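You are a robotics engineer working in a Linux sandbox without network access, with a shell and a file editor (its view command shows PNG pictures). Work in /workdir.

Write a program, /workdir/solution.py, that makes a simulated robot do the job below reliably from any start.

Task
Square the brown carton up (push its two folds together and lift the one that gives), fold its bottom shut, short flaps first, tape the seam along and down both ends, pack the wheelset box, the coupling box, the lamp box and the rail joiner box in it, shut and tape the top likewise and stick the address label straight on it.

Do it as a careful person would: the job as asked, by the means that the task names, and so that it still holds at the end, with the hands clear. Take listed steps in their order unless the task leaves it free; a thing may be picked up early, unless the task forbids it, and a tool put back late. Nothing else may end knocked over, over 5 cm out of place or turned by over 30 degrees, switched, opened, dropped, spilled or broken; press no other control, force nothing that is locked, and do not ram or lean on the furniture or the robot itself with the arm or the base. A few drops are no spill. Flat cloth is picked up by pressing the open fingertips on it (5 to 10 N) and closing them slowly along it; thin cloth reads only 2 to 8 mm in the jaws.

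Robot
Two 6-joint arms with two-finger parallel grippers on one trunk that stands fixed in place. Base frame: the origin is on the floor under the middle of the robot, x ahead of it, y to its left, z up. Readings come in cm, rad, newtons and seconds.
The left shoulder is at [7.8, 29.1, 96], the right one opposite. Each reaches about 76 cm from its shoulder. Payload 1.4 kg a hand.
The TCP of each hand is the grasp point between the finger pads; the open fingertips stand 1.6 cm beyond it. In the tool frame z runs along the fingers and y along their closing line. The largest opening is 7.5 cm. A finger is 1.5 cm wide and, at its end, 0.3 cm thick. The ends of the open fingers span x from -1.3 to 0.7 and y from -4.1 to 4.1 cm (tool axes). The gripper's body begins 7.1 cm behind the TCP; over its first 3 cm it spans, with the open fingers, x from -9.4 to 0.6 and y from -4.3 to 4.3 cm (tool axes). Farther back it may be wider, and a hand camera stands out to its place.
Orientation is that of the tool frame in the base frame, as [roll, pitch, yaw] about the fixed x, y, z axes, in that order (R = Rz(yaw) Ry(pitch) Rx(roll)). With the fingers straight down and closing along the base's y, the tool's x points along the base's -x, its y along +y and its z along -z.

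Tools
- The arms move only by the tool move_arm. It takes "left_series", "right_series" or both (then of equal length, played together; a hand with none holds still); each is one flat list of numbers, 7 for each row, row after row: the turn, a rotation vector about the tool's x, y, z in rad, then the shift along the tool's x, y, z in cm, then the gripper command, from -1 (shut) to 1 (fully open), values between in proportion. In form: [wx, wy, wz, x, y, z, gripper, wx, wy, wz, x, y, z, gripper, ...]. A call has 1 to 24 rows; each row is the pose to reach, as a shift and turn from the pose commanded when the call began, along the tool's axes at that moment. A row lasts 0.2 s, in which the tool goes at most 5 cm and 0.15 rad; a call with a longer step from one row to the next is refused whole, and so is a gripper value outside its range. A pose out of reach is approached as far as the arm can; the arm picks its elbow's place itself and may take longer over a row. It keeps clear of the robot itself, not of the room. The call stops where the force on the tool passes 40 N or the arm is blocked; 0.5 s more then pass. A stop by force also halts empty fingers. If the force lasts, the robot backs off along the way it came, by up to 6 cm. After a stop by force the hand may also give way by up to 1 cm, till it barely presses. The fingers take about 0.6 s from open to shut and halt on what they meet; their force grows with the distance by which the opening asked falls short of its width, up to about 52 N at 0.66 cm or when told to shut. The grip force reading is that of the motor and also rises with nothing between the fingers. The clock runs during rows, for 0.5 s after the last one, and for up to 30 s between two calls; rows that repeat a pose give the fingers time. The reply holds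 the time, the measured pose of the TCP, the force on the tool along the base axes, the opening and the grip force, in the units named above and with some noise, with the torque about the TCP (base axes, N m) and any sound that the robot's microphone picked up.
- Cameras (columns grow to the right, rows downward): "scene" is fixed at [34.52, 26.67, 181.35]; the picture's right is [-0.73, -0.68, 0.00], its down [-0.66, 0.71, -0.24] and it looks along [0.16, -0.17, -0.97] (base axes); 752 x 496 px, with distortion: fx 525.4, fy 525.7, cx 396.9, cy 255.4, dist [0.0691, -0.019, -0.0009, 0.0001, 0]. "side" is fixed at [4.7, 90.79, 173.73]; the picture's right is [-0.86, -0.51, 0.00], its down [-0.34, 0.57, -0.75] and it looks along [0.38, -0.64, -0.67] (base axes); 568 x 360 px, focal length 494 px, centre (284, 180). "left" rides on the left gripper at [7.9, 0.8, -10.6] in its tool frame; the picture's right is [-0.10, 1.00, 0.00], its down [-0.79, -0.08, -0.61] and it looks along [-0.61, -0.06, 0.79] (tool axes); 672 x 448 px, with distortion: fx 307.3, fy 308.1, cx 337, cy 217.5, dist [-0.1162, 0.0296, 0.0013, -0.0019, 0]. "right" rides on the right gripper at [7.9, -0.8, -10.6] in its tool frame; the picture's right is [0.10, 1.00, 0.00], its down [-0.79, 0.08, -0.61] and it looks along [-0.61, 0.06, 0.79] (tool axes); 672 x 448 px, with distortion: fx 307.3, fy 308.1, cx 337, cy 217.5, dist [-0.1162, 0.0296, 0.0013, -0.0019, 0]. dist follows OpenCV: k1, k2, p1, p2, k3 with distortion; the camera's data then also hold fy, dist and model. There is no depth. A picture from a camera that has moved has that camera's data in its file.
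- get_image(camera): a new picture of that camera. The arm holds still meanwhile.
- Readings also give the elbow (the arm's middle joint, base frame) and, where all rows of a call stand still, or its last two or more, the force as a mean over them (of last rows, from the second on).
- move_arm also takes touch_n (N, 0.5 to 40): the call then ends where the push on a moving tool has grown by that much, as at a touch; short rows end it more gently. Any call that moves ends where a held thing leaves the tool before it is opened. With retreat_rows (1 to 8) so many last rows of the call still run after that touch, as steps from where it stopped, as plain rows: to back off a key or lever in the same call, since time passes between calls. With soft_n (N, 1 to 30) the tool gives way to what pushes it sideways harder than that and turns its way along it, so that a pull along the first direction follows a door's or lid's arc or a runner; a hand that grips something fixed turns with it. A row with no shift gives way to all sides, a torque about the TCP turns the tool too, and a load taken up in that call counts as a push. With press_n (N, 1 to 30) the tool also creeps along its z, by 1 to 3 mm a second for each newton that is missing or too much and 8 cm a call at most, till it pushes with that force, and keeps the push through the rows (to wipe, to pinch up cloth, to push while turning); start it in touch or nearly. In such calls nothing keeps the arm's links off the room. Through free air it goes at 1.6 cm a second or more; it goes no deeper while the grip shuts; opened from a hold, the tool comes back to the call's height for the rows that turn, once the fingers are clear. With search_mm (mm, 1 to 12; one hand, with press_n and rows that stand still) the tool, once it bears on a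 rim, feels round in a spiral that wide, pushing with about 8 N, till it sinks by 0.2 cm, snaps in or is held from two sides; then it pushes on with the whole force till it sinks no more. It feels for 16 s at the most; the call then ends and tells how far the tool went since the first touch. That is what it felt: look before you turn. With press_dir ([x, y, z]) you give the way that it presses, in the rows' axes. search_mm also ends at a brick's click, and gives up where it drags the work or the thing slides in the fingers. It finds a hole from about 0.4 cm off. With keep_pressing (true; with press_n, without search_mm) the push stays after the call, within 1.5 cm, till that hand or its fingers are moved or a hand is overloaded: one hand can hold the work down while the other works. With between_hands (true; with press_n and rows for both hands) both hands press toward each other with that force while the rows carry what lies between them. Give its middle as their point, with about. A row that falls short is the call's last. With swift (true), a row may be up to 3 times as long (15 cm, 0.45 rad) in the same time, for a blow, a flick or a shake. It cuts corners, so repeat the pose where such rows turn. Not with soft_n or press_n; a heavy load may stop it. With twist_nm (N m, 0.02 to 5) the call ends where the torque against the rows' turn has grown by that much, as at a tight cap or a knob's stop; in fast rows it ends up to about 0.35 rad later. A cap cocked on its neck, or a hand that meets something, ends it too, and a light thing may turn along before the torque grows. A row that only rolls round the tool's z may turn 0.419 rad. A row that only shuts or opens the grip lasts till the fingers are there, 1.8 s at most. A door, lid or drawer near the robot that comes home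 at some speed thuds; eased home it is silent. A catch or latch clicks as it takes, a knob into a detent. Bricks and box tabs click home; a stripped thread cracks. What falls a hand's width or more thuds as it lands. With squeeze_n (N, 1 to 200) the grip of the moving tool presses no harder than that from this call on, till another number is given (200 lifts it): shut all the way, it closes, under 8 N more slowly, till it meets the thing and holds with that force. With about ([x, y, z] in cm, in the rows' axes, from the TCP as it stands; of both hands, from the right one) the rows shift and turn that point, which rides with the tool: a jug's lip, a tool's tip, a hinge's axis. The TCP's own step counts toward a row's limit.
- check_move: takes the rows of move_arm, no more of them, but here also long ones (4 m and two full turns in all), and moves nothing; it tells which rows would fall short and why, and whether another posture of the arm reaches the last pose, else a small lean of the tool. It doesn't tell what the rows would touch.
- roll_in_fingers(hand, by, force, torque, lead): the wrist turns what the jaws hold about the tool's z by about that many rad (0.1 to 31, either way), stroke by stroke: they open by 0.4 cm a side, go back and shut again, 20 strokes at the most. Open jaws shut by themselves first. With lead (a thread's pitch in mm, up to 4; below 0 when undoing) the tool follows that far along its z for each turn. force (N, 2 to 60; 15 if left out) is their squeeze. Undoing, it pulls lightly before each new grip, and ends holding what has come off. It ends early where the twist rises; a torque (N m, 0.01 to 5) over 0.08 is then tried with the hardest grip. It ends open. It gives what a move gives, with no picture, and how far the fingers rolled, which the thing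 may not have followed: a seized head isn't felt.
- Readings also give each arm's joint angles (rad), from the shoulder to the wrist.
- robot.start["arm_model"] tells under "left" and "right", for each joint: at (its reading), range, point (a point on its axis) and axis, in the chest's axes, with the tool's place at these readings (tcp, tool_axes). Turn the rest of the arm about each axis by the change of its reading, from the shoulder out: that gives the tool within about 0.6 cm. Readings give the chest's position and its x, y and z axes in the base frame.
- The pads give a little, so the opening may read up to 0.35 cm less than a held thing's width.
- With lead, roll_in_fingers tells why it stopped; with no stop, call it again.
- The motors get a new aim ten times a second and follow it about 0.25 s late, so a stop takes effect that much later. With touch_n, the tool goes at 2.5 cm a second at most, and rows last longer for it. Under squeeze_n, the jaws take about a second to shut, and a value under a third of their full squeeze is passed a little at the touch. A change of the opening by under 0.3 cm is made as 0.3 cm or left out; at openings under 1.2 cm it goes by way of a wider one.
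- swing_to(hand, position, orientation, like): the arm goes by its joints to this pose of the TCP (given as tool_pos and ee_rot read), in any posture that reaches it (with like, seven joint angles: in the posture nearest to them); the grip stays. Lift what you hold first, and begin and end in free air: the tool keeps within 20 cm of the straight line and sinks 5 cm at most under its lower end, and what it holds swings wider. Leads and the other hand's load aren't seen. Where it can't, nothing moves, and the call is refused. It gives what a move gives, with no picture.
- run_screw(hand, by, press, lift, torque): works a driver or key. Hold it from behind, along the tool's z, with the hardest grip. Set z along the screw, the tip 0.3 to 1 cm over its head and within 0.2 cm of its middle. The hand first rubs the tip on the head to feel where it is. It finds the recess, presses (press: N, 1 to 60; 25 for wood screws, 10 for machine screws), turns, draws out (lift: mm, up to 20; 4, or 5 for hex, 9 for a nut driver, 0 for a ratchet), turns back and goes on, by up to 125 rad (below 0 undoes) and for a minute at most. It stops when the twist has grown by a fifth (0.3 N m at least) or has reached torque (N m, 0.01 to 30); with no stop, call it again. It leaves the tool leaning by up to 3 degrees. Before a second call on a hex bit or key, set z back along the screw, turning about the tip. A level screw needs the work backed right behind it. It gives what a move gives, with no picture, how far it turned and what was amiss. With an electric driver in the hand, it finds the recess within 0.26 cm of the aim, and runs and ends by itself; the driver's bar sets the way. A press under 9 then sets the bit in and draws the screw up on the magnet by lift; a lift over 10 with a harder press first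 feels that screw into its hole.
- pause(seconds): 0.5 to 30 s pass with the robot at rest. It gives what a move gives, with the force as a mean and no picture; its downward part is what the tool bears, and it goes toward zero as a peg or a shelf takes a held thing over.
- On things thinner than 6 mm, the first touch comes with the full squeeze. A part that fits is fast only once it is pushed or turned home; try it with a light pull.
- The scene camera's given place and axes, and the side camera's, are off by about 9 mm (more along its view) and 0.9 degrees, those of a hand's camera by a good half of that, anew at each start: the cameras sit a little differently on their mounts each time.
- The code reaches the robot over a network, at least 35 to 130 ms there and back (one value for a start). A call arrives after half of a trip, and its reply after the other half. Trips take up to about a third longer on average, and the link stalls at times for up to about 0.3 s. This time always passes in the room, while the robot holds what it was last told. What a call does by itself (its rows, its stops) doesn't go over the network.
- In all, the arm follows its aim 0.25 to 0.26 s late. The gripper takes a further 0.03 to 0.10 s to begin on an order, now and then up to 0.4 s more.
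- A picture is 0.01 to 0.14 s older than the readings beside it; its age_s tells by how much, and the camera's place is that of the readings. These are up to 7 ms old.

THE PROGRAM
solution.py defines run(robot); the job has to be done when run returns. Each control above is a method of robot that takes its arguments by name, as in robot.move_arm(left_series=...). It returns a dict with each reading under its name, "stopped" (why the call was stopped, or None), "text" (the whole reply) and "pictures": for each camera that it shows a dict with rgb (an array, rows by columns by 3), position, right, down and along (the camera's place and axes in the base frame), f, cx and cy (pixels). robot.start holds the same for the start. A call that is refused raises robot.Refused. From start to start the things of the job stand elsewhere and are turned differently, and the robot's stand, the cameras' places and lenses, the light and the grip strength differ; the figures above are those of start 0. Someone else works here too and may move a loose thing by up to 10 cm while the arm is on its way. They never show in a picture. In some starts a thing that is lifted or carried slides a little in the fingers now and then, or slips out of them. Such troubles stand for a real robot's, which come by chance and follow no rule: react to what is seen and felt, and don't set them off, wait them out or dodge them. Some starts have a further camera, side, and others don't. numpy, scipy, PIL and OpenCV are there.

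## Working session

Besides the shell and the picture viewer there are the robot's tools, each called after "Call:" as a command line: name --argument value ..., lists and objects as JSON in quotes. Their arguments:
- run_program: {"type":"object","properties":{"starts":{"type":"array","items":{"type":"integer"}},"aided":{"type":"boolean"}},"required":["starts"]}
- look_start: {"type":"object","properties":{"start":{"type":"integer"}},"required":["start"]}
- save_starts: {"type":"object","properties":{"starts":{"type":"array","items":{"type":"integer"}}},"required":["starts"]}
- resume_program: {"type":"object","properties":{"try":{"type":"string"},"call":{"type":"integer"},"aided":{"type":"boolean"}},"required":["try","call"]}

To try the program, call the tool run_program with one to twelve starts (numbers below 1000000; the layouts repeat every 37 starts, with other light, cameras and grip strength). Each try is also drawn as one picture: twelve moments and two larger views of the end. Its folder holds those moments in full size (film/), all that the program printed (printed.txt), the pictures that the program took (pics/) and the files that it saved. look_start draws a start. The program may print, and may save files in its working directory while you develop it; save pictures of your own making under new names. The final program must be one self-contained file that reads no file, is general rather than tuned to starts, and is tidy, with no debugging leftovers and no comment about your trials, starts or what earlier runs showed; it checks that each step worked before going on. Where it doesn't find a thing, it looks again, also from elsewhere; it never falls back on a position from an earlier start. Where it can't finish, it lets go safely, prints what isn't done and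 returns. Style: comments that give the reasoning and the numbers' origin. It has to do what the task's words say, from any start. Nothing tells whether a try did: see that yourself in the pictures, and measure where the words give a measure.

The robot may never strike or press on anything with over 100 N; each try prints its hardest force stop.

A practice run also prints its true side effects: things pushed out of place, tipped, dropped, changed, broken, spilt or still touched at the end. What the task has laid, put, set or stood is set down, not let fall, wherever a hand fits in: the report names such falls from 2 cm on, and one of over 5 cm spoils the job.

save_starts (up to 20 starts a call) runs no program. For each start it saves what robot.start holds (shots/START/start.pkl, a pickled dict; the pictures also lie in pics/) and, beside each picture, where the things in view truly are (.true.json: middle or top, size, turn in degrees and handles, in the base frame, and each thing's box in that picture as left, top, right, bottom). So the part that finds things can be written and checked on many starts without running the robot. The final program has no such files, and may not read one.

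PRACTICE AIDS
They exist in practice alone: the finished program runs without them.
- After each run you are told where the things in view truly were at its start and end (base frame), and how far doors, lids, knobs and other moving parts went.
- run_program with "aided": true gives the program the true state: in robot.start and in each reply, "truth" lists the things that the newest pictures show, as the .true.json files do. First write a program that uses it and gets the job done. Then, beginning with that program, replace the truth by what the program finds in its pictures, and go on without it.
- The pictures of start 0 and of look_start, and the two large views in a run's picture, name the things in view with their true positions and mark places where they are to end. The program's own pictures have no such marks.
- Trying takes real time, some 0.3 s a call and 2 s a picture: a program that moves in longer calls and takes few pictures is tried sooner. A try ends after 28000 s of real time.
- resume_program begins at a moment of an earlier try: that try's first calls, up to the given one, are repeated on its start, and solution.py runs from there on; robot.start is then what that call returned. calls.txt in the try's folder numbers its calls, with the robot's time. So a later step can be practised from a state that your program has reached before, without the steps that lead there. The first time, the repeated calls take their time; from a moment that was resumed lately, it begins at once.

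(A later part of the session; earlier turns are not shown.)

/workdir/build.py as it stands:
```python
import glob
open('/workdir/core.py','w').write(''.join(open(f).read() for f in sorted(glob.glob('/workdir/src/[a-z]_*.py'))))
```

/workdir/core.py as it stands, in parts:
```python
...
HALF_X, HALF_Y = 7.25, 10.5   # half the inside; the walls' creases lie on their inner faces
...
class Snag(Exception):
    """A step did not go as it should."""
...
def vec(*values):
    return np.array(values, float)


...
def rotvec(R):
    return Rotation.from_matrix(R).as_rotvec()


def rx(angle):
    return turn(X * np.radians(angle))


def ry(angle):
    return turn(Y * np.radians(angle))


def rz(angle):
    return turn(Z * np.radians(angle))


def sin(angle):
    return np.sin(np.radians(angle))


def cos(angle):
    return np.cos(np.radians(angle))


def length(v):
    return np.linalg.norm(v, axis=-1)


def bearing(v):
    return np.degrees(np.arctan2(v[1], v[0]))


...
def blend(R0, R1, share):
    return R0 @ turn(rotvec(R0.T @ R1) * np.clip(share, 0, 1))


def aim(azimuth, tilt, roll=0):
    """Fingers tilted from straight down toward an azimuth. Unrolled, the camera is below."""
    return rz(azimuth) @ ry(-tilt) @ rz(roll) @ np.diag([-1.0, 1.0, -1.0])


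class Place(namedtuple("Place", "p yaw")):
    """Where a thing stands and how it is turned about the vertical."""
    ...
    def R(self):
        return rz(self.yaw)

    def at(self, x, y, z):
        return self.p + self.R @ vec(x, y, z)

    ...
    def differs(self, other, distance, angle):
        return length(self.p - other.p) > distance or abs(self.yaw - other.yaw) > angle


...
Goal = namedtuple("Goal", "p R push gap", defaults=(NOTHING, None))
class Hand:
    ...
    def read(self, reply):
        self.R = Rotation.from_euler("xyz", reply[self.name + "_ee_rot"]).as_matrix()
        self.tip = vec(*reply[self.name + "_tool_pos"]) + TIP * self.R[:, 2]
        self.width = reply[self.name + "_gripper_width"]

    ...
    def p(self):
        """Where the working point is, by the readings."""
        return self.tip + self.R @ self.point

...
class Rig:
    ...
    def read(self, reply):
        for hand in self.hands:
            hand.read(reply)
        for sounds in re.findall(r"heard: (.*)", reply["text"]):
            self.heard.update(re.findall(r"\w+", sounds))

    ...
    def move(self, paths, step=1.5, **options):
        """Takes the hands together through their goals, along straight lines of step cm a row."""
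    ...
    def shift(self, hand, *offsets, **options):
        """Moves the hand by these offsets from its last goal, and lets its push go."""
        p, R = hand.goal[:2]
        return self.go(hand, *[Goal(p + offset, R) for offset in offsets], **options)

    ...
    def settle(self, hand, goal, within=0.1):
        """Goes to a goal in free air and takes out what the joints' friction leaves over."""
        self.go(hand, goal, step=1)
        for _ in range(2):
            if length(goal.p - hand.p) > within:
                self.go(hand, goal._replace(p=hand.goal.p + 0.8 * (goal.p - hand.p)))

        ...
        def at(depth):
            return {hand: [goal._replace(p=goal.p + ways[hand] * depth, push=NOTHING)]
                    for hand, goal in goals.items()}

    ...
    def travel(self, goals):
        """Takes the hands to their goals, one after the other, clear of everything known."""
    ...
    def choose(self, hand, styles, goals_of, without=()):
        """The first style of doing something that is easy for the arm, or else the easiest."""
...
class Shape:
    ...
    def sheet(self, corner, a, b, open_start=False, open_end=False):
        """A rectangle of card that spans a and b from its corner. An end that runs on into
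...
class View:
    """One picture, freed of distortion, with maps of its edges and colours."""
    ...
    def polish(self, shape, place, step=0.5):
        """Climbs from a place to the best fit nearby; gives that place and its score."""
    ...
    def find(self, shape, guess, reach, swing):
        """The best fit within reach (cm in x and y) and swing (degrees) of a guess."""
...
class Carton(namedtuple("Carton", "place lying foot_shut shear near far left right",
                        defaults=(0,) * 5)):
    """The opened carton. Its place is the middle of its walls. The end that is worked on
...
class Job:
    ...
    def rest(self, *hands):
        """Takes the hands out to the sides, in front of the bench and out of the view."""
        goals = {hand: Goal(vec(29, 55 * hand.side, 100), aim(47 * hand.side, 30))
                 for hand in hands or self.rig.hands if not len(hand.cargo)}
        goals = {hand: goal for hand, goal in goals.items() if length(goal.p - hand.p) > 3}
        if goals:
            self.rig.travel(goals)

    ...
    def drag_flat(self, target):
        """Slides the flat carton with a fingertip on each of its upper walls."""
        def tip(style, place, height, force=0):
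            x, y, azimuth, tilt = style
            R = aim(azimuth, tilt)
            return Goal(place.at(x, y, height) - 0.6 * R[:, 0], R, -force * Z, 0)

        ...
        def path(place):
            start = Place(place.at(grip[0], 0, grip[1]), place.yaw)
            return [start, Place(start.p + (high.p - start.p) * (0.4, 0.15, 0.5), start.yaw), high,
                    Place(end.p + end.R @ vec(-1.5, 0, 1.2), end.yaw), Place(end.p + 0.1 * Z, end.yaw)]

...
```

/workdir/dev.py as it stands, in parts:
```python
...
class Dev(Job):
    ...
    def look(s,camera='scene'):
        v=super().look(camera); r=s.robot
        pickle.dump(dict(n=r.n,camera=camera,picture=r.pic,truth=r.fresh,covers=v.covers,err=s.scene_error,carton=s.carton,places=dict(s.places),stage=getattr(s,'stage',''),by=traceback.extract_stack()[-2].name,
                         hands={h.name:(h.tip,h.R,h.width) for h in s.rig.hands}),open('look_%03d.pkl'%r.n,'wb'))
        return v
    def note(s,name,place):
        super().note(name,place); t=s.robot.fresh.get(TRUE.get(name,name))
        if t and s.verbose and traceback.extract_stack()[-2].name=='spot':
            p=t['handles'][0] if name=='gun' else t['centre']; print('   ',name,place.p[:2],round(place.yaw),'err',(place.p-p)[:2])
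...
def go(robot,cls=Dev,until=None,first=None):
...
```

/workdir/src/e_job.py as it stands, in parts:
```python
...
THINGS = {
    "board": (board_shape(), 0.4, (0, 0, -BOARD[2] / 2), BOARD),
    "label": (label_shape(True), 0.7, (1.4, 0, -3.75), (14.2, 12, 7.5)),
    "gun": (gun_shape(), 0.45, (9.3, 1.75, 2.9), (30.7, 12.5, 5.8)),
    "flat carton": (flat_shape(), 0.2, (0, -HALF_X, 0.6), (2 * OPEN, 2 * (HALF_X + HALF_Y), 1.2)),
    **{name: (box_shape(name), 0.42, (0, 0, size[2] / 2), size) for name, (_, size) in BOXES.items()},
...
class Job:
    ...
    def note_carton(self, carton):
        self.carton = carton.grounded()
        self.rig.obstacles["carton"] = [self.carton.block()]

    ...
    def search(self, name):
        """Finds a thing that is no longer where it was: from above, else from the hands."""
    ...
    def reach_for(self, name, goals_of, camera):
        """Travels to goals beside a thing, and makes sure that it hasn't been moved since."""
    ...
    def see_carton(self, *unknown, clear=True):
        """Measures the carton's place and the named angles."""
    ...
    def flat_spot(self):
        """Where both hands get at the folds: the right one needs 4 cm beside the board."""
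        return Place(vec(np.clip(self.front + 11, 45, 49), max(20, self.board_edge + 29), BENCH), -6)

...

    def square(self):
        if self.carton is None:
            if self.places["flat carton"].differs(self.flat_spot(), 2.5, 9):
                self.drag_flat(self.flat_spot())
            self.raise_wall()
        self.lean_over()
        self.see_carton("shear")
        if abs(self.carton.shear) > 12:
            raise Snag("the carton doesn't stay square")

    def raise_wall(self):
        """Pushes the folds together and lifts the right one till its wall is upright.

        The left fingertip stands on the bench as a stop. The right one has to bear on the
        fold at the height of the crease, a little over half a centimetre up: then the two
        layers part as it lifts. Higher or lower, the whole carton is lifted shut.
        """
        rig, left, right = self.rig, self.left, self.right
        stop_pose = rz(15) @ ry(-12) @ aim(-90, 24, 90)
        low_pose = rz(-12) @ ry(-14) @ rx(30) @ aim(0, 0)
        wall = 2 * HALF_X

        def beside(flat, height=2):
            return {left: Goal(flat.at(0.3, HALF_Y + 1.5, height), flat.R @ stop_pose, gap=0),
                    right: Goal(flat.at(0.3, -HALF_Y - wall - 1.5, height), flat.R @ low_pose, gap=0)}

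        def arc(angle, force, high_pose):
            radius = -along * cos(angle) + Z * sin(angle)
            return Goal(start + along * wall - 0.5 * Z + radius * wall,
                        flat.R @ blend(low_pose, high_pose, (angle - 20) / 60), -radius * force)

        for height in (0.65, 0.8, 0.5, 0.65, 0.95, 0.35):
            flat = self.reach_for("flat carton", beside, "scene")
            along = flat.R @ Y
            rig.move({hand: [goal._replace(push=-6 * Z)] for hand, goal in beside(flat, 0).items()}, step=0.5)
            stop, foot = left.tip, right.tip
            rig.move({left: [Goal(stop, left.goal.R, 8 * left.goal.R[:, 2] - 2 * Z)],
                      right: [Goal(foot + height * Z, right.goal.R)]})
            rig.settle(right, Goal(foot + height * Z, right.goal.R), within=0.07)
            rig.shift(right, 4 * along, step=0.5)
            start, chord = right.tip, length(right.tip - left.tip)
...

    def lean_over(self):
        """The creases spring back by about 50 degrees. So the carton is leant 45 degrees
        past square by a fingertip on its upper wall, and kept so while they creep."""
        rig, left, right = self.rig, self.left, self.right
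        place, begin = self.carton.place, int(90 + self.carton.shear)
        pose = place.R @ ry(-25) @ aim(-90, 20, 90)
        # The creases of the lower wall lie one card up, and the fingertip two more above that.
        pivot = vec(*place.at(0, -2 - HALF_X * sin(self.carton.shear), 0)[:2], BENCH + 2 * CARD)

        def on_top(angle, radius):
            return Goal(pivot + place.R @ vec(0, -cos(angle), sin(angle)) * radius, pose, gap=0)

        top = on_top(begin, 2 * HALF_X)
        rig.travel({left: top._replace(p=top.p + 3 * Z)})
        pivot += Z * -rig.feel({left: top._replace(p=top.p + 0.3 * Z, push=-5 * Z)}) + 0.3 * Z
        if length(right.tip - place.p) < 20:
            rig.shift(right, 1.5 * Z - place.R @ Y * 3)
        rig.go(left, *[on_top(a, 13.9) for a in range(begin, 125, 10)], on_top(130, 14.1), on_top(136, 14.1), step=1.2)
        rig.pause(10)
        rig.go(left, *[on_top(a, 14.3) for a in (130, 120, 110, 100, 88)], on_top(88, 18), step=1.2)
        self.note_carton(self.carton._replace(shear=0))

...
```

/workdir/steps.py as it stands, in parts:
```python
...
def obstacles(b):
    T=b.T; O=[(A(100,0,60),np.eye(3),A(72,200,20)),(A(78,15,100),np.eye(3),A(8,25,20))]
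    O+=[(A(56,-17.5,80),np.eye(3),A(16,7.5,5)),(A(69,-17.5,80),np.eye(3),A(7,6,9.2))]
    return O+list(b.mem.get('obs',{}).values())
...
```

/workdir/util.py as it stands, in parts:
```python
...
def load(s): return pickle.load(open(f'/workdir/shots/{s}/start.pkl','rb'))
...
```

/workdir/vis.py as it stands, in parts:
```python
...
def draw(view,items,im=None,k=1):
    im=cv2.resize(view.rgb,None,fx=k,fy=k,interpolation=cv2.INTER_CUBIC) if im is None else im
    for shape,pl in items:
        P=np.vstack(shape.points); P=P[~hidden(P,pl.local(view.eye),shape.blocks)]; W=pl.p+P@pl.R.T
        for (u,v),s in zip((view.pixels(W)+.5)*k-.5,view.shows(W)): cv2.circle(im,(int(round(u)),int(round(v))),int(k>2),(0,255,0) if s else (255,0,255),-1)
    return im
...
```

View /workdir/runs/063_start31/film.png

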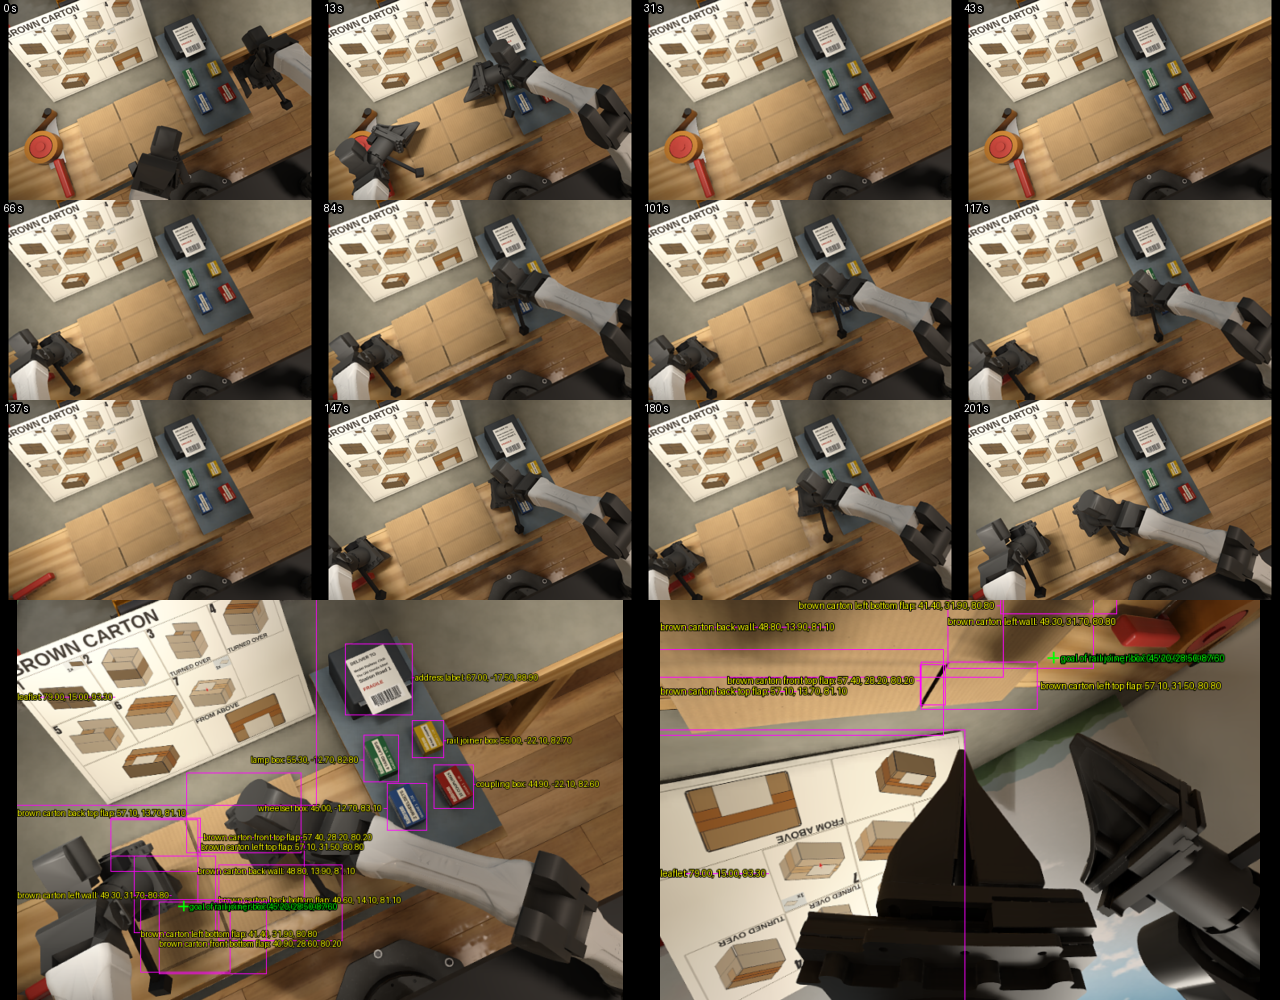

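```bash
cd /workdir && sed -n 72,106p steps.py; grep -n "def both" -A14 steps.py lib.py | head -40; grep -n "def tgo" -A8 steps.py; cat runs/031*/printed.txt | cut -c1-200 | head -40
```

```text
    run([at(P0,psi,0,24),at(P0,psi,0,21.3)],v=.7); w=width(psi); st(b,'pinch %.2f'%w); print(tip(L),tip(R))
    w=min(w,22.2)-sq
    run([at(P0,psi,0,w)],v=.7)
    for P,ps,th in path:
        run([at(P,ps,th,w)],v=1); st(b,'path %.2f'%width(ps))
    run([at(P,ps,th,w+2.5),at(P,ps,th,w+7)],v=1); st(b,'let go')
def servo(b,goal,n=1):
    "goal {hand:(tip,R,push vector cm)}: command = goal + push, with the measured error across the push taken off"
    for _ in range(n):
        rows={}
        for h,(p,R,u) in goal.items():
            ct=h.cp+1.6*h.cR[:,2]; k=unit(u) if np.linalg.norm(u)>0 else u
            t=ct+p-tip(h); t=t+k*((p+u-t)@k); Rc=R@h.Rm.T@h.cR
            rows[h]=[(t,Rc)]
        both(b,rows,v=1.)
def place(b,h,p,R,n=2,tol=.06):
    tgo(b,h,p,R,v=1)
    for _ in range(n):
        if np.linalg.norm(tip(h)-p)<tol: break
        tgo(b,h,h.cp+1.6*h.cR[:,2]+(p-tip(h))*.8,R)
def crack(b,h0):
    L,R=b.L,b.R; c,Q=flat(b); e=Q@Y; d=Q@X
    RL=Q@rz(15)@ry(-12)@aim(-90,24,90); RR=Q@rz(-12)@ry(-14)@rx(30)@DOWN
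    lf=c+10.5*e+d*.3; rf=c-25*e+d*.3
    jboth(b,{L:(lf+e*1.3+Z*2,RL),R:(rf-1.3*e+Z*2,RR)},-1)
    tgo(b,L,lf+e*1.3-Z,v=.5,touch_n=5); L.z0=tip(L); tgo(b,L,L.z0+Z*.2,RL)
    tgo(b,R,rf-1.3*e-Z,v=.5,touch_n=5); R.z0=tip(R); place(b,R,R.z0+Z*h0,RR)
    b.go(L,tcp(L.z0,RL)+RL[:,2]*.7-Z*.3,RL)
    b.go(R,R.cp+e*3.6,v=.5); r0=tip(R); print('hc',r0[2]-R.z0[2],R.z0,(R.cp-R.p)@e)
    servo(b,{R:(r0+Z*1,RR,e*1.5)})
    for k in np.arange(1.5,7.5,1.15):
        servo(b,{R:(r0+Z*3,RR,e*k)})
        if b.T['left wall']['now']>8: st(b,f'cracked {k}'); return r0,RL,RR
    servo(b,{R:(r0+Z*3,RR,e*1.5)});servo(b,{R:(r0,RR,e*.5)})
    both(b,{R:[(R.z0+Z*.5,RR),(R.z0+Z*3-e,RR)],L:[(L.z0+Z*.5,RL),(L.z0+Z*3+e,RL)]})
steps.py:16:def both(b,rows,v=2,**kw):
steps.py-17-    "rows {hand:[(tip,R)]} equal length waypoints, synchronised"
steps.py-18-    out={h:[] for h in rows}; last={h:(h.cp+1.6*h.cR[:,2],h.cR) for h in rows}
steps.py-19-    for k in range(len(next(iter(rows.values())))):
steps.py-20-        n=max(int(max(np.linalg.norm(w[k][0]-last[h][0])/v,np.linalg.norm(lg(last[h][1].T@w[k][1]))/.12))+1 for h,w in rows.items())
steps.py-21-        for h,w in rows.items():
steps.py-22-            (p0,R0),(p1,R1)=last[h],w[k]
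steps.py-23-            for i in range(1,n+1):
steps.py-24-                Rr=R0@rv(lg(R0.T@R1)*i/n); out[h].append((tcp(p0+(p1-p0)*i/n,Rr),Rr,h.g))
steps.py-25-            last[h]=w[k]
steps.py-26-    return b.play(out,**kw)
steps.py-27-def obstacles(b):
steps.py-28-    T=b.T; O=[(A(100,0,60),np.eye(3),A(72,200,20)),(A(78,15,100),np.eye(3),A(8,25,20))]
steps.py-29-    O+=[(A(56,-17.5,80),np.eye(3),A(16,7.5,5)),(A(69,-17.5,80),np.eye(3),A(7,6,9.2))]
steps.py-30-    return O+list(b.mem.get('obs',{}).values())
13:def tgo(b,h,p,R=None,**kw):
14-    R=h.cR if R is None else R
15-    return b.go(h,tcp(p,R),R,**kw)
16-def both(b,rows,v=2,**kw):
17-    "rows {hand:[(tip,R)]} equal length waypoints, synchronised"
18-    out={h:[] for h in rows}; last={h:(h.cp+1.6*h.cR[:,2],h.cR) for h in rows}
19-    for k in range(len(next(iter(rows.values())))):
20-        n=max(int(max(np.linalg.norm(w[k][0]-last[h][0])/v,np.linalg.norm(lg(last[h][1].T@w[k][1]))/.12))+1 for h,w in rows.items())
21-        for h,w in rows.items():
TRIAL 20 30 h0.3 0.27 z80.26 80.64 k=8.4 [ -3. -23.   1.] W 2.0 zD 81.8 [ 0.29  1.05 -0.24] [ 0.18  2.2  -0.7 ]
TRIAL 20 30 h0.45 0.25 z80.25 80.67 k=8.4 [  1. -24.   2.] W 2.0 zD 81.8 [ 0.27  1.14 -0.26] [ 0.27  2.   -0.51]
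TRIAL 20 30 h0.6 0.38 z80.26 80.67 k=4.9 [  0. -15.   1.] W 10.1 zD 83.0 [-0.05  0.19 -0.23] [-0.07  0.67 -0.69]
TRIAL 20 30 h0.75 0.66 z80.27 80.69 k=3.8 [  2. -10.   1.] W 11.3 zD 83.3 [-0.08  0.18 -0.23] [-0.04  0.74 -0.52]
TRIAL 20 30 h0.9 0.76 z80.28 80.68 k=3.8 [ -3. -13.   1.] W 11.6 zD 83.3 [ 0.06  0.11 -0.21] [ 0.08  0.68 -0.59]
TRIAL 28 30 h0.3 0.06 z80.32 80.68 k=8.4 [ -2. -20.   1.] W 2.0 zD 81.9 [ 1.08  1.76 -0.27] [ 0.09  2.83 -0.41]
TRIAL 28 30 h0.45 0.48 z80.33 81.24 k=8.4 [-2. -1. -1.] W 2.0 zD 80.9 [-0.03 -0.08 -0.2 ] [0.08 8.23 0.06]
TRIAL 28 30 h0.6 0.70 z80.31 80.93 k=8.4 [-2. -0.  0.] W 2.0 zD 80.9 [ 0.03 -0.11 -0.19] [ 0.16  8.28 -0.06]
TRIAL 28 30 h0.75 0.46 z80.31 80.67 k=4.9 [ -0. -16.   2.] W 10.7 zD 83.2 [ 0.01 -0.05 -0.19] [-0.    0.73 -0.64]
TRIAL 28 30 h0.9 1.07 z80.31 80.67 k=8.4 [-2. -2. -0.] W 2.0 zD 81.0 [ 0.02 -0.13 -0.17] [0.16 8.29 0.09]
```

```bash
cd /workdir && cat > x1.py <<'EOF'
from dev import *
class Exp(Dev):
    def truth_flat(s):
        t=s.robot.T['left wall']; yaw=t['yaw']+90; return Place(vec(*(vec(*t['centre'])-rz(yaw)@Y*3.25)[:2],80),yaw)
    def trial(s,lt,rt,height,lift=2.5):
        rig,left,right=s.rig,s.left,s.right; T=s.robot.T
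        stop_pose = rz(15) @ ry(-12) @ aim(-90, lt, 90); low_pose = rz(-12) @ ry(-14) @ rx(rt) @ aim(0, 0)
        flat=s.truth_flat(); along=flat.R@Y
        def beside(h): return {left: Goal(flat.at(0.3, HALF_Y + 1.3, h), flat.R @ stop_pose, gap=0), right: Goal(flat.at(0.3, -25 - 1.3, h), flat.R @ low_pose, gap=0)}
        rig.travel(beside(2.2))
        rig.move({h:[g._replace(push=-4*Z)] for h,g in beside(0.2).items()},step=.5); stop,foot=left.tip,right.tip
        rig.move({left:[Goal(stop,left.goal.R,-6*Z)],right:[Goal(foot+height*Z,right.goal.R)]})
        rig.settle(right,Goal(foot+height*Z,right.goal.R),within=.07); z1=right.tip[2]
        rig.shift(right,3.2*along,step=.5); start=right.tip; stop2=left.tip; out=[]
        for up,f in ((1,4),(lift,4),(lift,9),(lift,13),(lift,17),(lift,21),(lift,25)):
            rig.move({right:[Goal(start+up*Z,flat.R@low_pose,along*f)],left:[Goal(stop2,flat.R@stop_pose,-along*f*.8-6*Z)]},step=.5)
            w=T['left wall']; e=flat.R.T@(right.tip-start-up*Z); el=flat.R.T@(left.tip-stop2)
            if w['now']>6 or e[1]>2.5: break
        print('L%d R%d h%.2f'%(lt,rt,height),'foot %.2f %.2f'%(stop[2],foot[2]),'dz %.2f %.2f'%(z1-foot[2],start[2]-foot[2]),'F',f,'read %.0f'%(vec(*s.robot.last['right_ft_force'])@along),'W %.1f'%w['now'],'zc %.2f'%w['centre'][2],'eR',e,'eL',el,'tilt %.0f'%np.degrees((flat.R.T@rotvec(right.R@(flat.R@low_pose).T))[0]))
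        rig.move({right:[Goal(start+lift*Z,flat.R@low_pose,along*3),Goal(start,flat.R@low_pose,along*2)],left:[Goal(stop2,flat.R@stop_pose,-6*Z)]*2},step=1)
        rig.move({h:[Goal(p+.6*Z,h.goal.R),Goal(p+3*Z+h.side*along,h.goal.R)] for h,p in((left,stop),(right,foot))})
        s.note('flat carton',s.truth_flat())
        if s.truth_flat().p[1]>24: 
            s.drag_flat(Place(vec(47,20,80),-5)); print('dragged',s.truth_flat())
    def square(s):
        s.rest(); s.look()
        for a in TRIALS: s.trial(*a)
TRIALS=[(24,30,h) for h in(.35,.5,.65,.8,.95)]+[(24,rt,.4) for rt in(12,6,0)]+[(24,20,h) for h in(.5,.7,.9)]
EOF
cat > solution.py <<'EOF'
import sys; sys.path.insert(0,'/workdir')
import dev,x1
def run(robot): dev.go(robot,x1.Exp,3)
EOF
```

```text
(no output)
```

Call:
resume_program --try "063_start31" --call 29 --aided true

```text
start 31: the program ran to its end; ended at 63 s after 5 calls; force stops 0; side effects: none; picture: runs/064_start31/film.png
truly, at the start (base frame, cm): brown carton middle [48.0, 20.5, 80.2], turned -90.0 degrees; wheelset box middle [45.0, -12.7, 83.1], turned 0.0 degrees; brown carton inside top [44.0, 20.5, 87.6], turned -90.0 degrees; coupling box middle [44.9, -22.1, 82.6], turned 2.0 degrees; lamp box middle [55.3, -12.7, 82.8], turned -2.0 degrees; rail joiner box middle [55.0, -22.1, 82.7], turned -2.0 degrees; address label middle [67.0, -17.5, 88.9], turned -90.0 degrees; spares board middle [56.0, -17.5, 80.7], turned -90.0 degrees; brown carton back bottom flap middle [39.7, 6.0, 81.1], turned to 0.0 degrees (shut 90.0, open 0.0); brown carton right bottom flap middle [40.1, 2.7, 80.4], turned to -0.0 degrees (shut 90.0, open 0.0); brown carton front bottom flap middle [39.7, 20.5, 80.2], turned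 to 0.0 degrees (shut 90.0, open 0.0); brown carton left bottom flap middle [40.1, 23.8, 80.8], turned to 0.0 degrees (shut 90.0, open 0.0); brown carton back wall middle [48.0, 6.0, 81.1], turned to 178.0 degrees (shut 90.0, open 0.0); label feeder middle [69.6, -17.5, 85.1], turned -90.0 degrees; brown carton right wall middle [48.0, 2.7, 80.4], turned to 2.0 degrees (shut 90.0, open 0.0); brown carton left wall middle [48.0, 23.8, 80.8], turned to 2.0 degrees (shut 90.0, open 0.0)
truly, at the end (base frame, cm): brown carton middle [48.0, 20.5, 80.2], turned -90.0 degrees; wheelset box middle [45.0, -12.7, 83.1], turned 0.0 degrees; brown carton inside top [44.0, 20.5, 87.6], turned -90.0 degrees; coupling box middle [44.9, -22.1, 82.6], turned 2.0 degrees; lamp box middle [55.3, -12.7, 82.8], turned -2.0 degrees; rail joiner box middle [55.0, -22.1, 82.7], turned -2.0 degrees; address label middle [67.0, -17.5, 88.9], turned -90.0 degrees; red tape gun middle [41.2, 58.9, 82.9], turned 97.0 degrees; brown carton left bottom flap middle [40.1, 23.8, 80.8], turned to 0.0 degrees (shut 90.0, open 0.0); brown carton front bottom flap middle [39.7, 20.5, 80.2], turned to 0.0 degrees (shut 90.0, open 0.0); brown carton left wall middle [48.0, 23.8, 80.8], turned to 2.0 degrees (shut 90.0, open 0.0)
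truly, parts that move: brown carton back bottom flap turns from 90 (shut) to 0 (open) degrees: 0 at the start, 0 to 0 on the way, 0 at the end; brown carton right bottom flap turns from 90 (shut) to 0 (open) degrees: -0 at the start, -0 to -0 on the way, -0 at the end; brown carton front bottom flap turns from 90 (shut) to 0 (open) degrees: 0 at the start, 0 to 0 on the way, 0 at the end; brown carton left bottom flap turns from 90 (shut) to 0 (open) degrees: 0 at the start, 0 to 0 on the way, 0 at the end; brown carton back wall turns from 90 (shut) to 0 (open) degrees: 178 at the start, 178 to 178 on the way, 178 at the end; brown carton right wall turns from 90 (shut) to 0 (open) degrees: 2 at the start, 2 to 2 on the way, 2 at the end; brown carton left wall turns from 90 (shut) to 0 (open) degrees: 2 at the start, 2 to 2 on the way, 2 at the end; brown carton left top flap turns from 90 (shut) to 0 (open) degrees: 0 at the start, 0 to 0 on the way, 0 at the end
[2] call 29 t60 square the carton up
FAILED at call 31 KeyError('yaw') ['square:27', 'trial:8', 'truth_flat:4']
end call 34 t 62.2 real 5 s
```

```bash
cd /workdir && python3 -c "
import pickle
L=pickle.load(open('runs/064_start31/look_031.pkl','rb')); print(L['truth']['left wall']); print(L['truth']['brown carton']); print(L['truth']['red tape gun'] if 'red tape gun' in L['truth'] else list(L['truth']))"; grep -n "def flat" -A6 steps.py
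```

```text
{'name': 'brown carton left wall', 'centre': [48.0, 23.8, 80.8], 'moves': 'turns', 'axis': [-1.0, 0.0, 0.0], 'pivot': [48.0, 16.5, 80.9], 'now': 2.0, 'shut_open': [90.0, 0.0]}
{'name': 'brown carton', 'centre': [48.0, 20.5, 80.2], 'size': [21.0, 9.1, 0.4], 'yaw': -90.0, 'tilt': 0, 'foot_top_z': [80.0, 80.3]}
{'name': 'red tape gun', 'centre': [41.2, 58.9, 82.9], 'size': [30.7, 12.5, 5.8], 'yaw': 97.0, 'tilt': 0, 'foot_top_z': [80.0, 85.8], 'handles': [[44.1, 49.8, 82.9]]}
9:def flat(b):
10-    w=b.T['left wall']; d=-A(*w['axis']); Q=rz(np.degrees(np.arctan2(d[1],d[0])))
11-    c=A(*w['pivot'])+Q@Y*(14.5*np.cos(np.radians(w['now']))-10.5); c[2]=80
12-    return c,Q
13-def tgo(b,h,p,R=None,**kw):
14-    R=h.cR if R is None else R
15-    return b.go(h,tcp(p,R),R,**kw)
```

```bash
cd /workdir && python3 - <<'EOF'
s=open('x1.py').read()
s=s.replace("yaw=t['yaw']+90; return Place(vec(*(vec(*t['centre'])-rz(yaw)@Y*3.25)[:2],80),yaw)","yaw=bearing(-vec(*t['axis'])); return Place(vec(*(vec(*t['pivot'])+rz(yaw)@Y*4)[:2],80),yaw)")
open('x1.py','w').write(s)
EOF
```

```text
(no output)
```

Call:
resume_program --try "063_start31" --call 29 --aided true

```text
start 31: the program ran to its end; ended at 333 s after 183 calls; force stops 0; side effects: none; picture: runs/065_start31/film.png
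truly, at the start (base frame, cm): brown carton middle [48.0, 20.5, 80.2], turned -90.0 degrees; wheelset box middle [45.0, -12.7, 83.1], turned 0.0 degrees; brown carton inside top [44.0, 20.5, 87.6], turned -90.0 degrees; coupling box middle [44.9, -22.1, 82.6], turned 2.0 degrees; lamp box middle [55.3, -12.7, 82.8], turned -2.0 degrees; rail joiner box middle [55.0, -22.1, 82.7], turned -2.0 degrees; address label middle [67.0, -17.5, 88.9], turned -90.0 degrees; spares board middle [56.0, -17.5, 80.7], turned -90.0 degrees; brown carton back bottom flap middle [39.7, 6.0, 81.1], turned to 0.0 degrees (shut 90.0, open 0.0); brown carton right bottom flap middle [40.1, 2.7, 80.4], turned to -0.0 degrees (shut 90.0, open 0.0); brown carton front bottom flap middle [39.7, 20.5, 80.2], turned to 0.0 degrees (shut 90.0, open 0.0); brown carton left bottom flap middle [40.1, 23.8, 80.8], turned to 0.0 degrees (shut 90.0, open 0.0); brown carton back wall middle [48.0, 6.0, 81.1], turned to 178.0 degrees (shut 90.0, open 0.0); label feeder middle [69.6, -17.5, 85.1], turned -90.0 degrees; brown carton right wall middle [48.0, 2.7, 80.4], turned to 2.0 degrees (shut 90.0, open 0.0); brown carton left wall middle [48.0, 23.8, 80.8], turned to 2.0 degrees (shut 90.0, open 0.0)
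truly, at the end (base frame, cm): wheelset box middle [45.0, -12.8, 83.1], turned 0.0 degrees; brown carton inside top [43.1, 18.2, 87.6], turned -94.0 degrees; coupling box middle [44.9, -22.1, 82.6], turned 2.0 degrees; lamp box middle [55.3, -12.7, 82.8], turned -2.0 degrees; rail joiner box middle [55.0, -22.1, 82.7], turned -2.0 degrees; address label middle [67.0, -17.5, 88.9], turned -90.0 degrees; brown carton right wall middle [45.9, 0.2, 80.4], turned to 2.0 degrees (shut 90.0, open 0.0); brown carton left wall middle [47.2, 21.2, 80.8], turned to 2.0 degrees (shut 90.0, open 0.0); brown carton right bottom flap middle [38.0, 0.7, 80.4], turned to 0.0 degrees (shut 90.0, open 0.0); brown carton left bottom flap middle [39.4, 21.7, 80.8], turned to -0.0 degrees (shut 90.0, open 0.0); brown carton back wall middle [46.1, 3.5, 81.1], turned to 178.0 degrees (shut 90.0, open 0.0); brown carton right top flap middle [53.7, -0.3, 80.4], turned to 0.0 degrees (shut 90.0, open 0.0); brown carton left top flap middle [55.1, 20.7, 80.8], turned to 0.0 degrees (shut 90.0, open 0.0); spares board middle [56.0, -17.5, 80.7], turned -90.0 degrees; brown carton back bottom flap middle [37.9, 4.0, 81.1], turned to 0.1 degrees (shut 90.0, open 0.0); brown carton front bottom flap middle [38.8, 18.5, 80.2], turned to 0.4 degrees (shut 90.0, open 0.0)
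truly, parts that move: brown carton back bottom flap turns from 90 (shut) to 0 (open) degrees: 0 at the start, 0 to 0.1 on the way, 0.1 at the end; brown carton right bottom flap turns from 90 (shut) to 0 (open) degrees: -0 at the start, -0 to -0 on the way, 0 at the end; brown carton front bottom flap turns from 90 (shut) to 0 (open) degrees: 0 at the start, 0 to 0.4 on the way, 0.4 at the end; brown carton left bottom flap turns from 90 (shut) to 0 (open) degrees: 0 at the start, 0 to 0 on the way, -0 at the end; brown carton back wall turns from 90 (shut) to 0 (open) degrees: 178 at the start, 165.6 to 178 on the way, 178 at the end; brown carton right wall turns from 90 (shut) to 0 (open) degrees: 2 at the start, 2 to 2 on the way, 2 at the end; brown carton left wall turns from 90 (shut) to 0 (open) degrees: 2 at the start, 2 to 14.4 on the way, 2 at the end; brown carton left top flap turns from 90 (shut) to 0 (open) degrees: 0 at the start, 0 to 0 on the way, 0 at the end
[2] call 29 t60 square the carton up
L24 R30 h0.35 foot 80.12 80.42 dz 0.43 0.32 F 25 read -24 W 2.0 zc 81.50 eR [0.6 1.5 1.2] eL [-0.3 -0.6  0.1] tilt 3
L24 R30 h0.50 foot 80.19 80.38 dz 0.50 0.57 F 25 read -24 W 2.0 zc 81.50 eR [0.4 1.5 1.1] eL [-0.3 -0.8  0.1] tilt 3
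L24 R30 h0.65 foot 80.19 80.38 dz 0.71 0.60 F 25 read -27 W 2.0 zc 81.50 eR [0.5 1.5 1. ] eL [-0.2 -0.7  0.1] tilt 3
dragged Place(p=array([47.7, 21. , 80. ]), yaw=np.float64(-4.573921259900861))
L24 R30 h0.80 foot 80.18 80.34 dz 0.82 0.93 F 13 read -12 W 13.2 zc 82.20 eR [0.2 1.  0.7] eL [-0.1 -0.6  0.1] tilt 2
L24 R30 h0.95 foot 80.19 80.38 dz 0.94 1.04 F 13 read -11 W 14.4 zc 82.40 eR [0.3 1.  0.9] eL [-0.1 -0.5  0.1] tilt 2
L24 R12 h0.40 foot 80.16 80.29 dz 0.38 0.62 F 25 read -27 W 2.0 zc 81.40 eR [0.7 1.7 0.8] eL [-0.2 -0.7  0.1] tilt 3
dragged Place(p=array([47.3, 20.8, 80. ]), yaw=np.float64(-4.573921259900861))
L24 R6 h0.40 foot 80.16 80.23 dz 0.40 0.61 F 25 read -26 W 2.0 zc 81.40 eR [0.6 1.6 0.6] eL [-0.2 -0.8  0.1] tilt 3
L24 R0 h0.40 foot 80.16 80.18 dz 0.47 0.49 F 25 read -22 W 2.0 zc 81.50 eR [0.7 1.6 0.6] eL [-0.2 -0.8  0.1] tilt 3
L24 R20 h0.50 foot 80.16 81.08 dz 0.63 0.39 F 9 read -1 W 2.0 zc 80.80 eR [0.5 3.6 1.8] eL [-0.9 -1.6  0.1] tilt 8
L24 R20 h0.70 foot 80.15 81.20 dz 0.77 0.59 F 9 read 1 W 2.0 zc 80.80 eR [0.5 3.5 1.7] eL [-0.9 -1.6  0.1] tilt 8
L24 R20 h0.90 foot 80.13 81.22 dz 0.84 1.07 F 9 read -1 W 2.0 zc 80.80 eR [0.4 3.5 1.6] eL [-0.8 -1.5  0.1] tilt 9
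end call 212 t 333.2 real 205 s
```

```bash
cd /workdir && python3 - <<'EOF'
p='src/e_job.py'; s=open(p).read()
a=s.index("    def square(self):"); b=s.index("    def lean_over(self):")
s=s[:a]+'''    def square(self):
        if self.carton is None:
            self.open_flat()
        self.lean_over()
        self.see_carton("shear")
        if abs(self.carton.shear) > 12:
            raise Snag("the carton doesn't stay square")

    def open_flat(self):
        """The right fingertip has to bear on its fold at the height of the crease, about a
        centimetre above where it bears on the bench; only then do the two layers part.
        Lower, the carton is lifted shut; higher, the fingertip slips over it."""
        height = 0.95
        for _ in range(8):
            if self.places["flat carton"].differs(self.flat_spot(), 2.5, 9):
                self.drag_flat(self.flat_spot())
            change = self.raise_wall(height)
            if not change:
                return
            height += change
            self.search("flat carton")
        raise Snag("the flat carton doesn't open")

    def raise_wall(self, height):
        """Pushes the folds together and lifts the right one till its wall is upright; the
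        left fingertip stands on the bench as a stop. If the carton stays flat, it gives how
        much higher the next try should be."""
        rig, left, right = self.rig, self.left, self.right
        stop_pose = rz(15) @ ry(-12) @ aim(-90, 24, 90)
        low_pose = rz(-12) @ ry(-14) @ rx(30) @ aim(0, 0)
        wall = 2 * HALF_X

        def beside(flat, up=2.2):
            return {left: Goal(flat.at(0.3, HALF_Y + 1.5, up), flat.R @ stop_pose, gap=0),
                    right: Goal(flat.at(0.3, -HALF_Y - wall - 1.5, up), flat.R @ low_pose, gap=0)}

        def squeeze(*stations):
            """Lifts and pushes; gives how far apart the folds then are."""
            rig.move({left: [Goal(stop, left.goal.R, -0.6 * force * along - 6 * Z) for _, force in stations],
                      right: [Goal(start + up * Z, flat.R @ low_pose, force * along) for up, force in stations]},
                     step=0.5)
            return length(right.tip - left.tip)

        def arc(angle, force, high_pose):
            radius = -along * cos(angle) + Z * sin(angle)
            return Goal(start + along * wall - 0.5 * Z + radius * wall,
                        flat.R @ blend(low_pose, high_pose, (angle - 20) / 60), -radius * force)

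        def let_go(change):
            rig.move({hand: [Goal(hand.tip - hand.goal.R[:, 2], hand.goal.R), goal]
                      for hand, goal in beside(flat, 4).items()})
            return change

        flat = self.reach_for("flat carton", beside, "scene")
        along = flat.R @ Y
        rig.move({hand: [goal._replace(push=-4 * Z)] for hand, goal in beside(flat, 0.2).items()}, step=0.5)
        rig.go(left, Goal(left.tip, left.goal.R, -6 * Z))
        rig.settle(right, Goal(right.tip + height * Z, right.goal.R), within=0.07)
        rig.shift(right, 3.6 * along, step=0.5)
        stop, start = left.tip, right.tip
        flat_length = squeeze((1, 4), (2.5, 4))
        # The creases give at 10 to 16 N.
        if flat_length < 2 * HALF_Y + wall - 1.5 or squeeze((2.5, 10), (2.5, 19)) < flat_length - 2.5:
            return let_go(-0.2)
        squeeze((2.5, 4))
        high_pose = rig.choose(right, [rz(5) @ ry(-a) @ rx(b) @ aim(0, 0) for a, b in ((32, 32), (38, 37), (44, 42))],
                               lambda pose: [arc(a, 2, pose) for a in (50, 90)], without=("flat carton",))
        rig.go(right, arc(20, 4, high_pose), arc(30, 4, high_pose), step=1)
        # With the wall raised by 30 degrees, the folds are 1.2 cm closer than when flat.
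        closer = flat_length - length(right.tip - left.tip)
        if not 0.6 < closer < 2.1:
            rig.go(right, arc(15, 4, high_pose), Goal(start, flat.R @ low_pose, along * 2), step=1)
            return let_go(0.16 if closer < 1 else -0.12)
        rig.go(right, *[arc(a, 2.5, high_pose) for a in range(40, 90, 10)], step=1.2)
        rig.go(left, Goal(stop + 0.5 * Z + along, left.goal.R), Goal(stop + 3 * Z + 4 * along, left.goal.R))
        rig.go(right, arc(90, 2.5, high_pose), step=1.2)
        del rig.obstacles["flat carton"]
        self.note_carton(Carton(Place(start + along * (wall + HALF_Y + 0.3) - flat.R @ X * 0.3, flat.yaw), True, False))
        return 0

'''+s[b:]
open(p,'w').write(s)
EOF
python3 build.py; cat > t_w.py <<'EOF'
import sys,glob,pickle; from vis import *
np.set_printoptions(precision=2,suppress=True,linewidth=200)
d=sys.argv[1]; name=sys.argv[2]; ims=[]
for n in sys.argv[3:]:
    L=pickle.load(open(d+'/look_%03d.pkl'%int(n),'rb')); v=View(L['picture'],L['covers'],2); sh=THINGS[name][0]; g=L['places'][name]
    pl,sc=v.find(sh,g,2.5,10); print(n,pl.p-g.p,pl.yaw-g.yaw,sc,v.polish(sh,g)[1])
    ims+=[draw(v,[(sh,g)],k=1.5),draw(v,[(sh,pl)],k=1.5)]
sheet(ims,2)
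EOF
python3 t_w.py runs/063_start31 gun 15 23; cat > solution.py <<'EOF'
import sys; sys.path.insert(0,'/workdir')
import dev
def run(robot): dev.go(robot)
EOF
```

```text
15 [-1.61 -0.07  0.  ] 1.7760424416145653 0.763844123089472 0.7101100073366313
23 [-1.59 -0.07  0.  ] 1.9563723737824736 0.7630460986765708 0.6866173977224284
```

View /workdir/v/m.png

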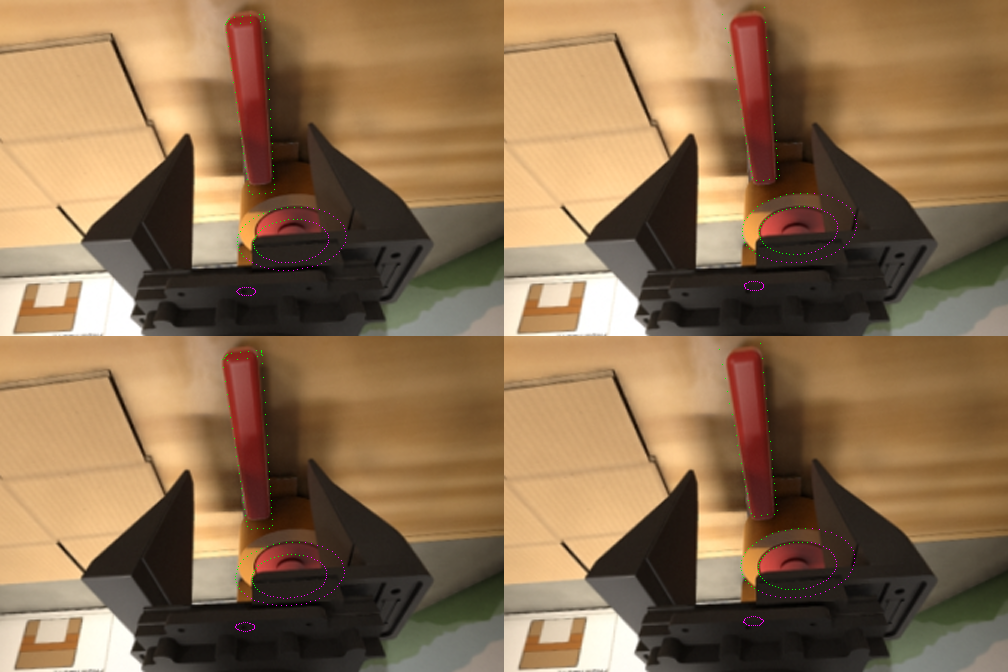

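Call:
resume_program --try "063_start31" --call 29 --aided true

```text
start 31: the program ran to its end; ended at 356 s after 140 calls; force stops 0; side effects: none; picture: runs/066_start31/film.png
truly, at the start (base frame, cm): brown carton middle [48.0, 20.5, 80.2], turned -90.0 degrees; wheelset box middle [45.0, -12.7, 83.1], turned 0.0 degrees; brown carton inside top [44.0, 20.5, 87.6], turned -90.0 degrees; coupling box middle [44.9, -22.1, 82.6], turned 2.0 degrees; lamp box middle [55.3, -12.7, 82.8], turned -2.0 degrees; rail joiner box middle [55.0, -22.1, 82.7], turned -2.0 degrees; address label middle [67.0, -17.5, 88.9], turned -90.0 degrees; spares board middle [56.0, -17.5, 80.7], turned -90.0 degrees; brown carton back bottom flap middle [39.7, 6.0, 81.1], turned to 0.0 degrees (shut 90.0, open 0.0); brown carton right bottom flap middle [40.1, 2.7, 80.4], turned to -0.0 degrees (shut 90.0, open 0.0); brown carton front bottom flap middle [39.7, 20.5, 80.2], turned to 0.0 degrees (shut 90.0, open 0.0); brown carton left bottom flap middle [40.1, 23.8, 80.8], turned to 0.0 degrees (shut 90.0, open 0.0); brown carton back wall middle [48.0, 6.0, 81.1], turned to 178.0 degrees (shut 90.0, open 0.0); label feeder middle [69.6, -17.5, 85.1], turned -90.0 degrees; brown carton right wall middle [48.0, 2.7, 80.4], turned to 2.0 degrees (shut 90.0, open 0.0); brown carton left wall middle [48.0, 23.8, 80.8], turned to 2.0 degrees (shut 90.0, open 0.0)
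truly, at the end (base frame, cm): wheelset box middle [44.9, -13.1, 83.1], turned -1.0 degrees; brown carton inside top [41.3, 21.8, 87.6], turned -90.0 degrees; coupling box middle [44.9, -22.1, 82.6], turned 2.0 degrees; lamp box middle [55.3, -12.7, 82.8], turned -2.0 degrees; rail joiner box middle [55.0, -22.1, 82.7], turned -2.0 degrees; address label middle [67.0, -17.5, 88.9], turned -90.0 degrees; red tape gun middle [41.2, 58.9, 82.9], turned 97.0 degrees; brown carton left bottom flap middle [37.4, 25.0, 80.9], turned to 0.0 degrees (shut 90.0, open 0.0); brown carton left wall middle [45.3, 25.1, 80.9], turned to 2.7 degrees (shut 90.0, open 0.0); brown carton front bottom flap middle [37.0, 21.8, 80.2], turned to 0.1 degrees (shut 90.0, open 0.0); brown carton left top flap middle [53.2, 25.1, 80.9], turned to 0.0 degrees (shut 90.0, open 0.0)
truly, parts that move: brown carton back bottom flap turns from 90 (shut) to 0 (open) degrees: 0 at the start, 0 to 0 on the way, 0 at the end; brown carton right bottom flap turns from 90 (shut) to 0 (open) degrees: -0 at the start, -0 to -0 on the way, -0 at the end; brown carton front bottom flap turns from 90 (shut) to 0 (open) degrees: 0 at the start, 0 to 0.1 on the way, 0.1 at the end; brown carton left bottom flap turns from 90 (shut) to 0 (open) degrees: 0 at the start, 0 to 0 on the way, 0 at the end; brown carton back wall turns from 90 (shut) to 0 (open) degrees: 178 at the start, 164 to 178 on the way, 177.3 at the end; brown carton right wall turns from 90 (shut) to 0 (open) degrees: 2 at the start, 2 to 2 on the way, 2 at the end; brown carton left wall turns from 90 (shut) to 0 (open) degrees: 2 at the start, 2 to 16 on the way, 2.7 at the end; brown carton left top flap turns from 90 (shut) to 0 (open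) degrees: 0 at the start, 0 to 0 on the way, 0 at the end
[2] call 29 t60 square the carton up
FAILED at call 166 Snag("the flat carton doesn't open") ['square:1198', 'open_flat:1217']
end call 169 t 353.1 real 260 s
```

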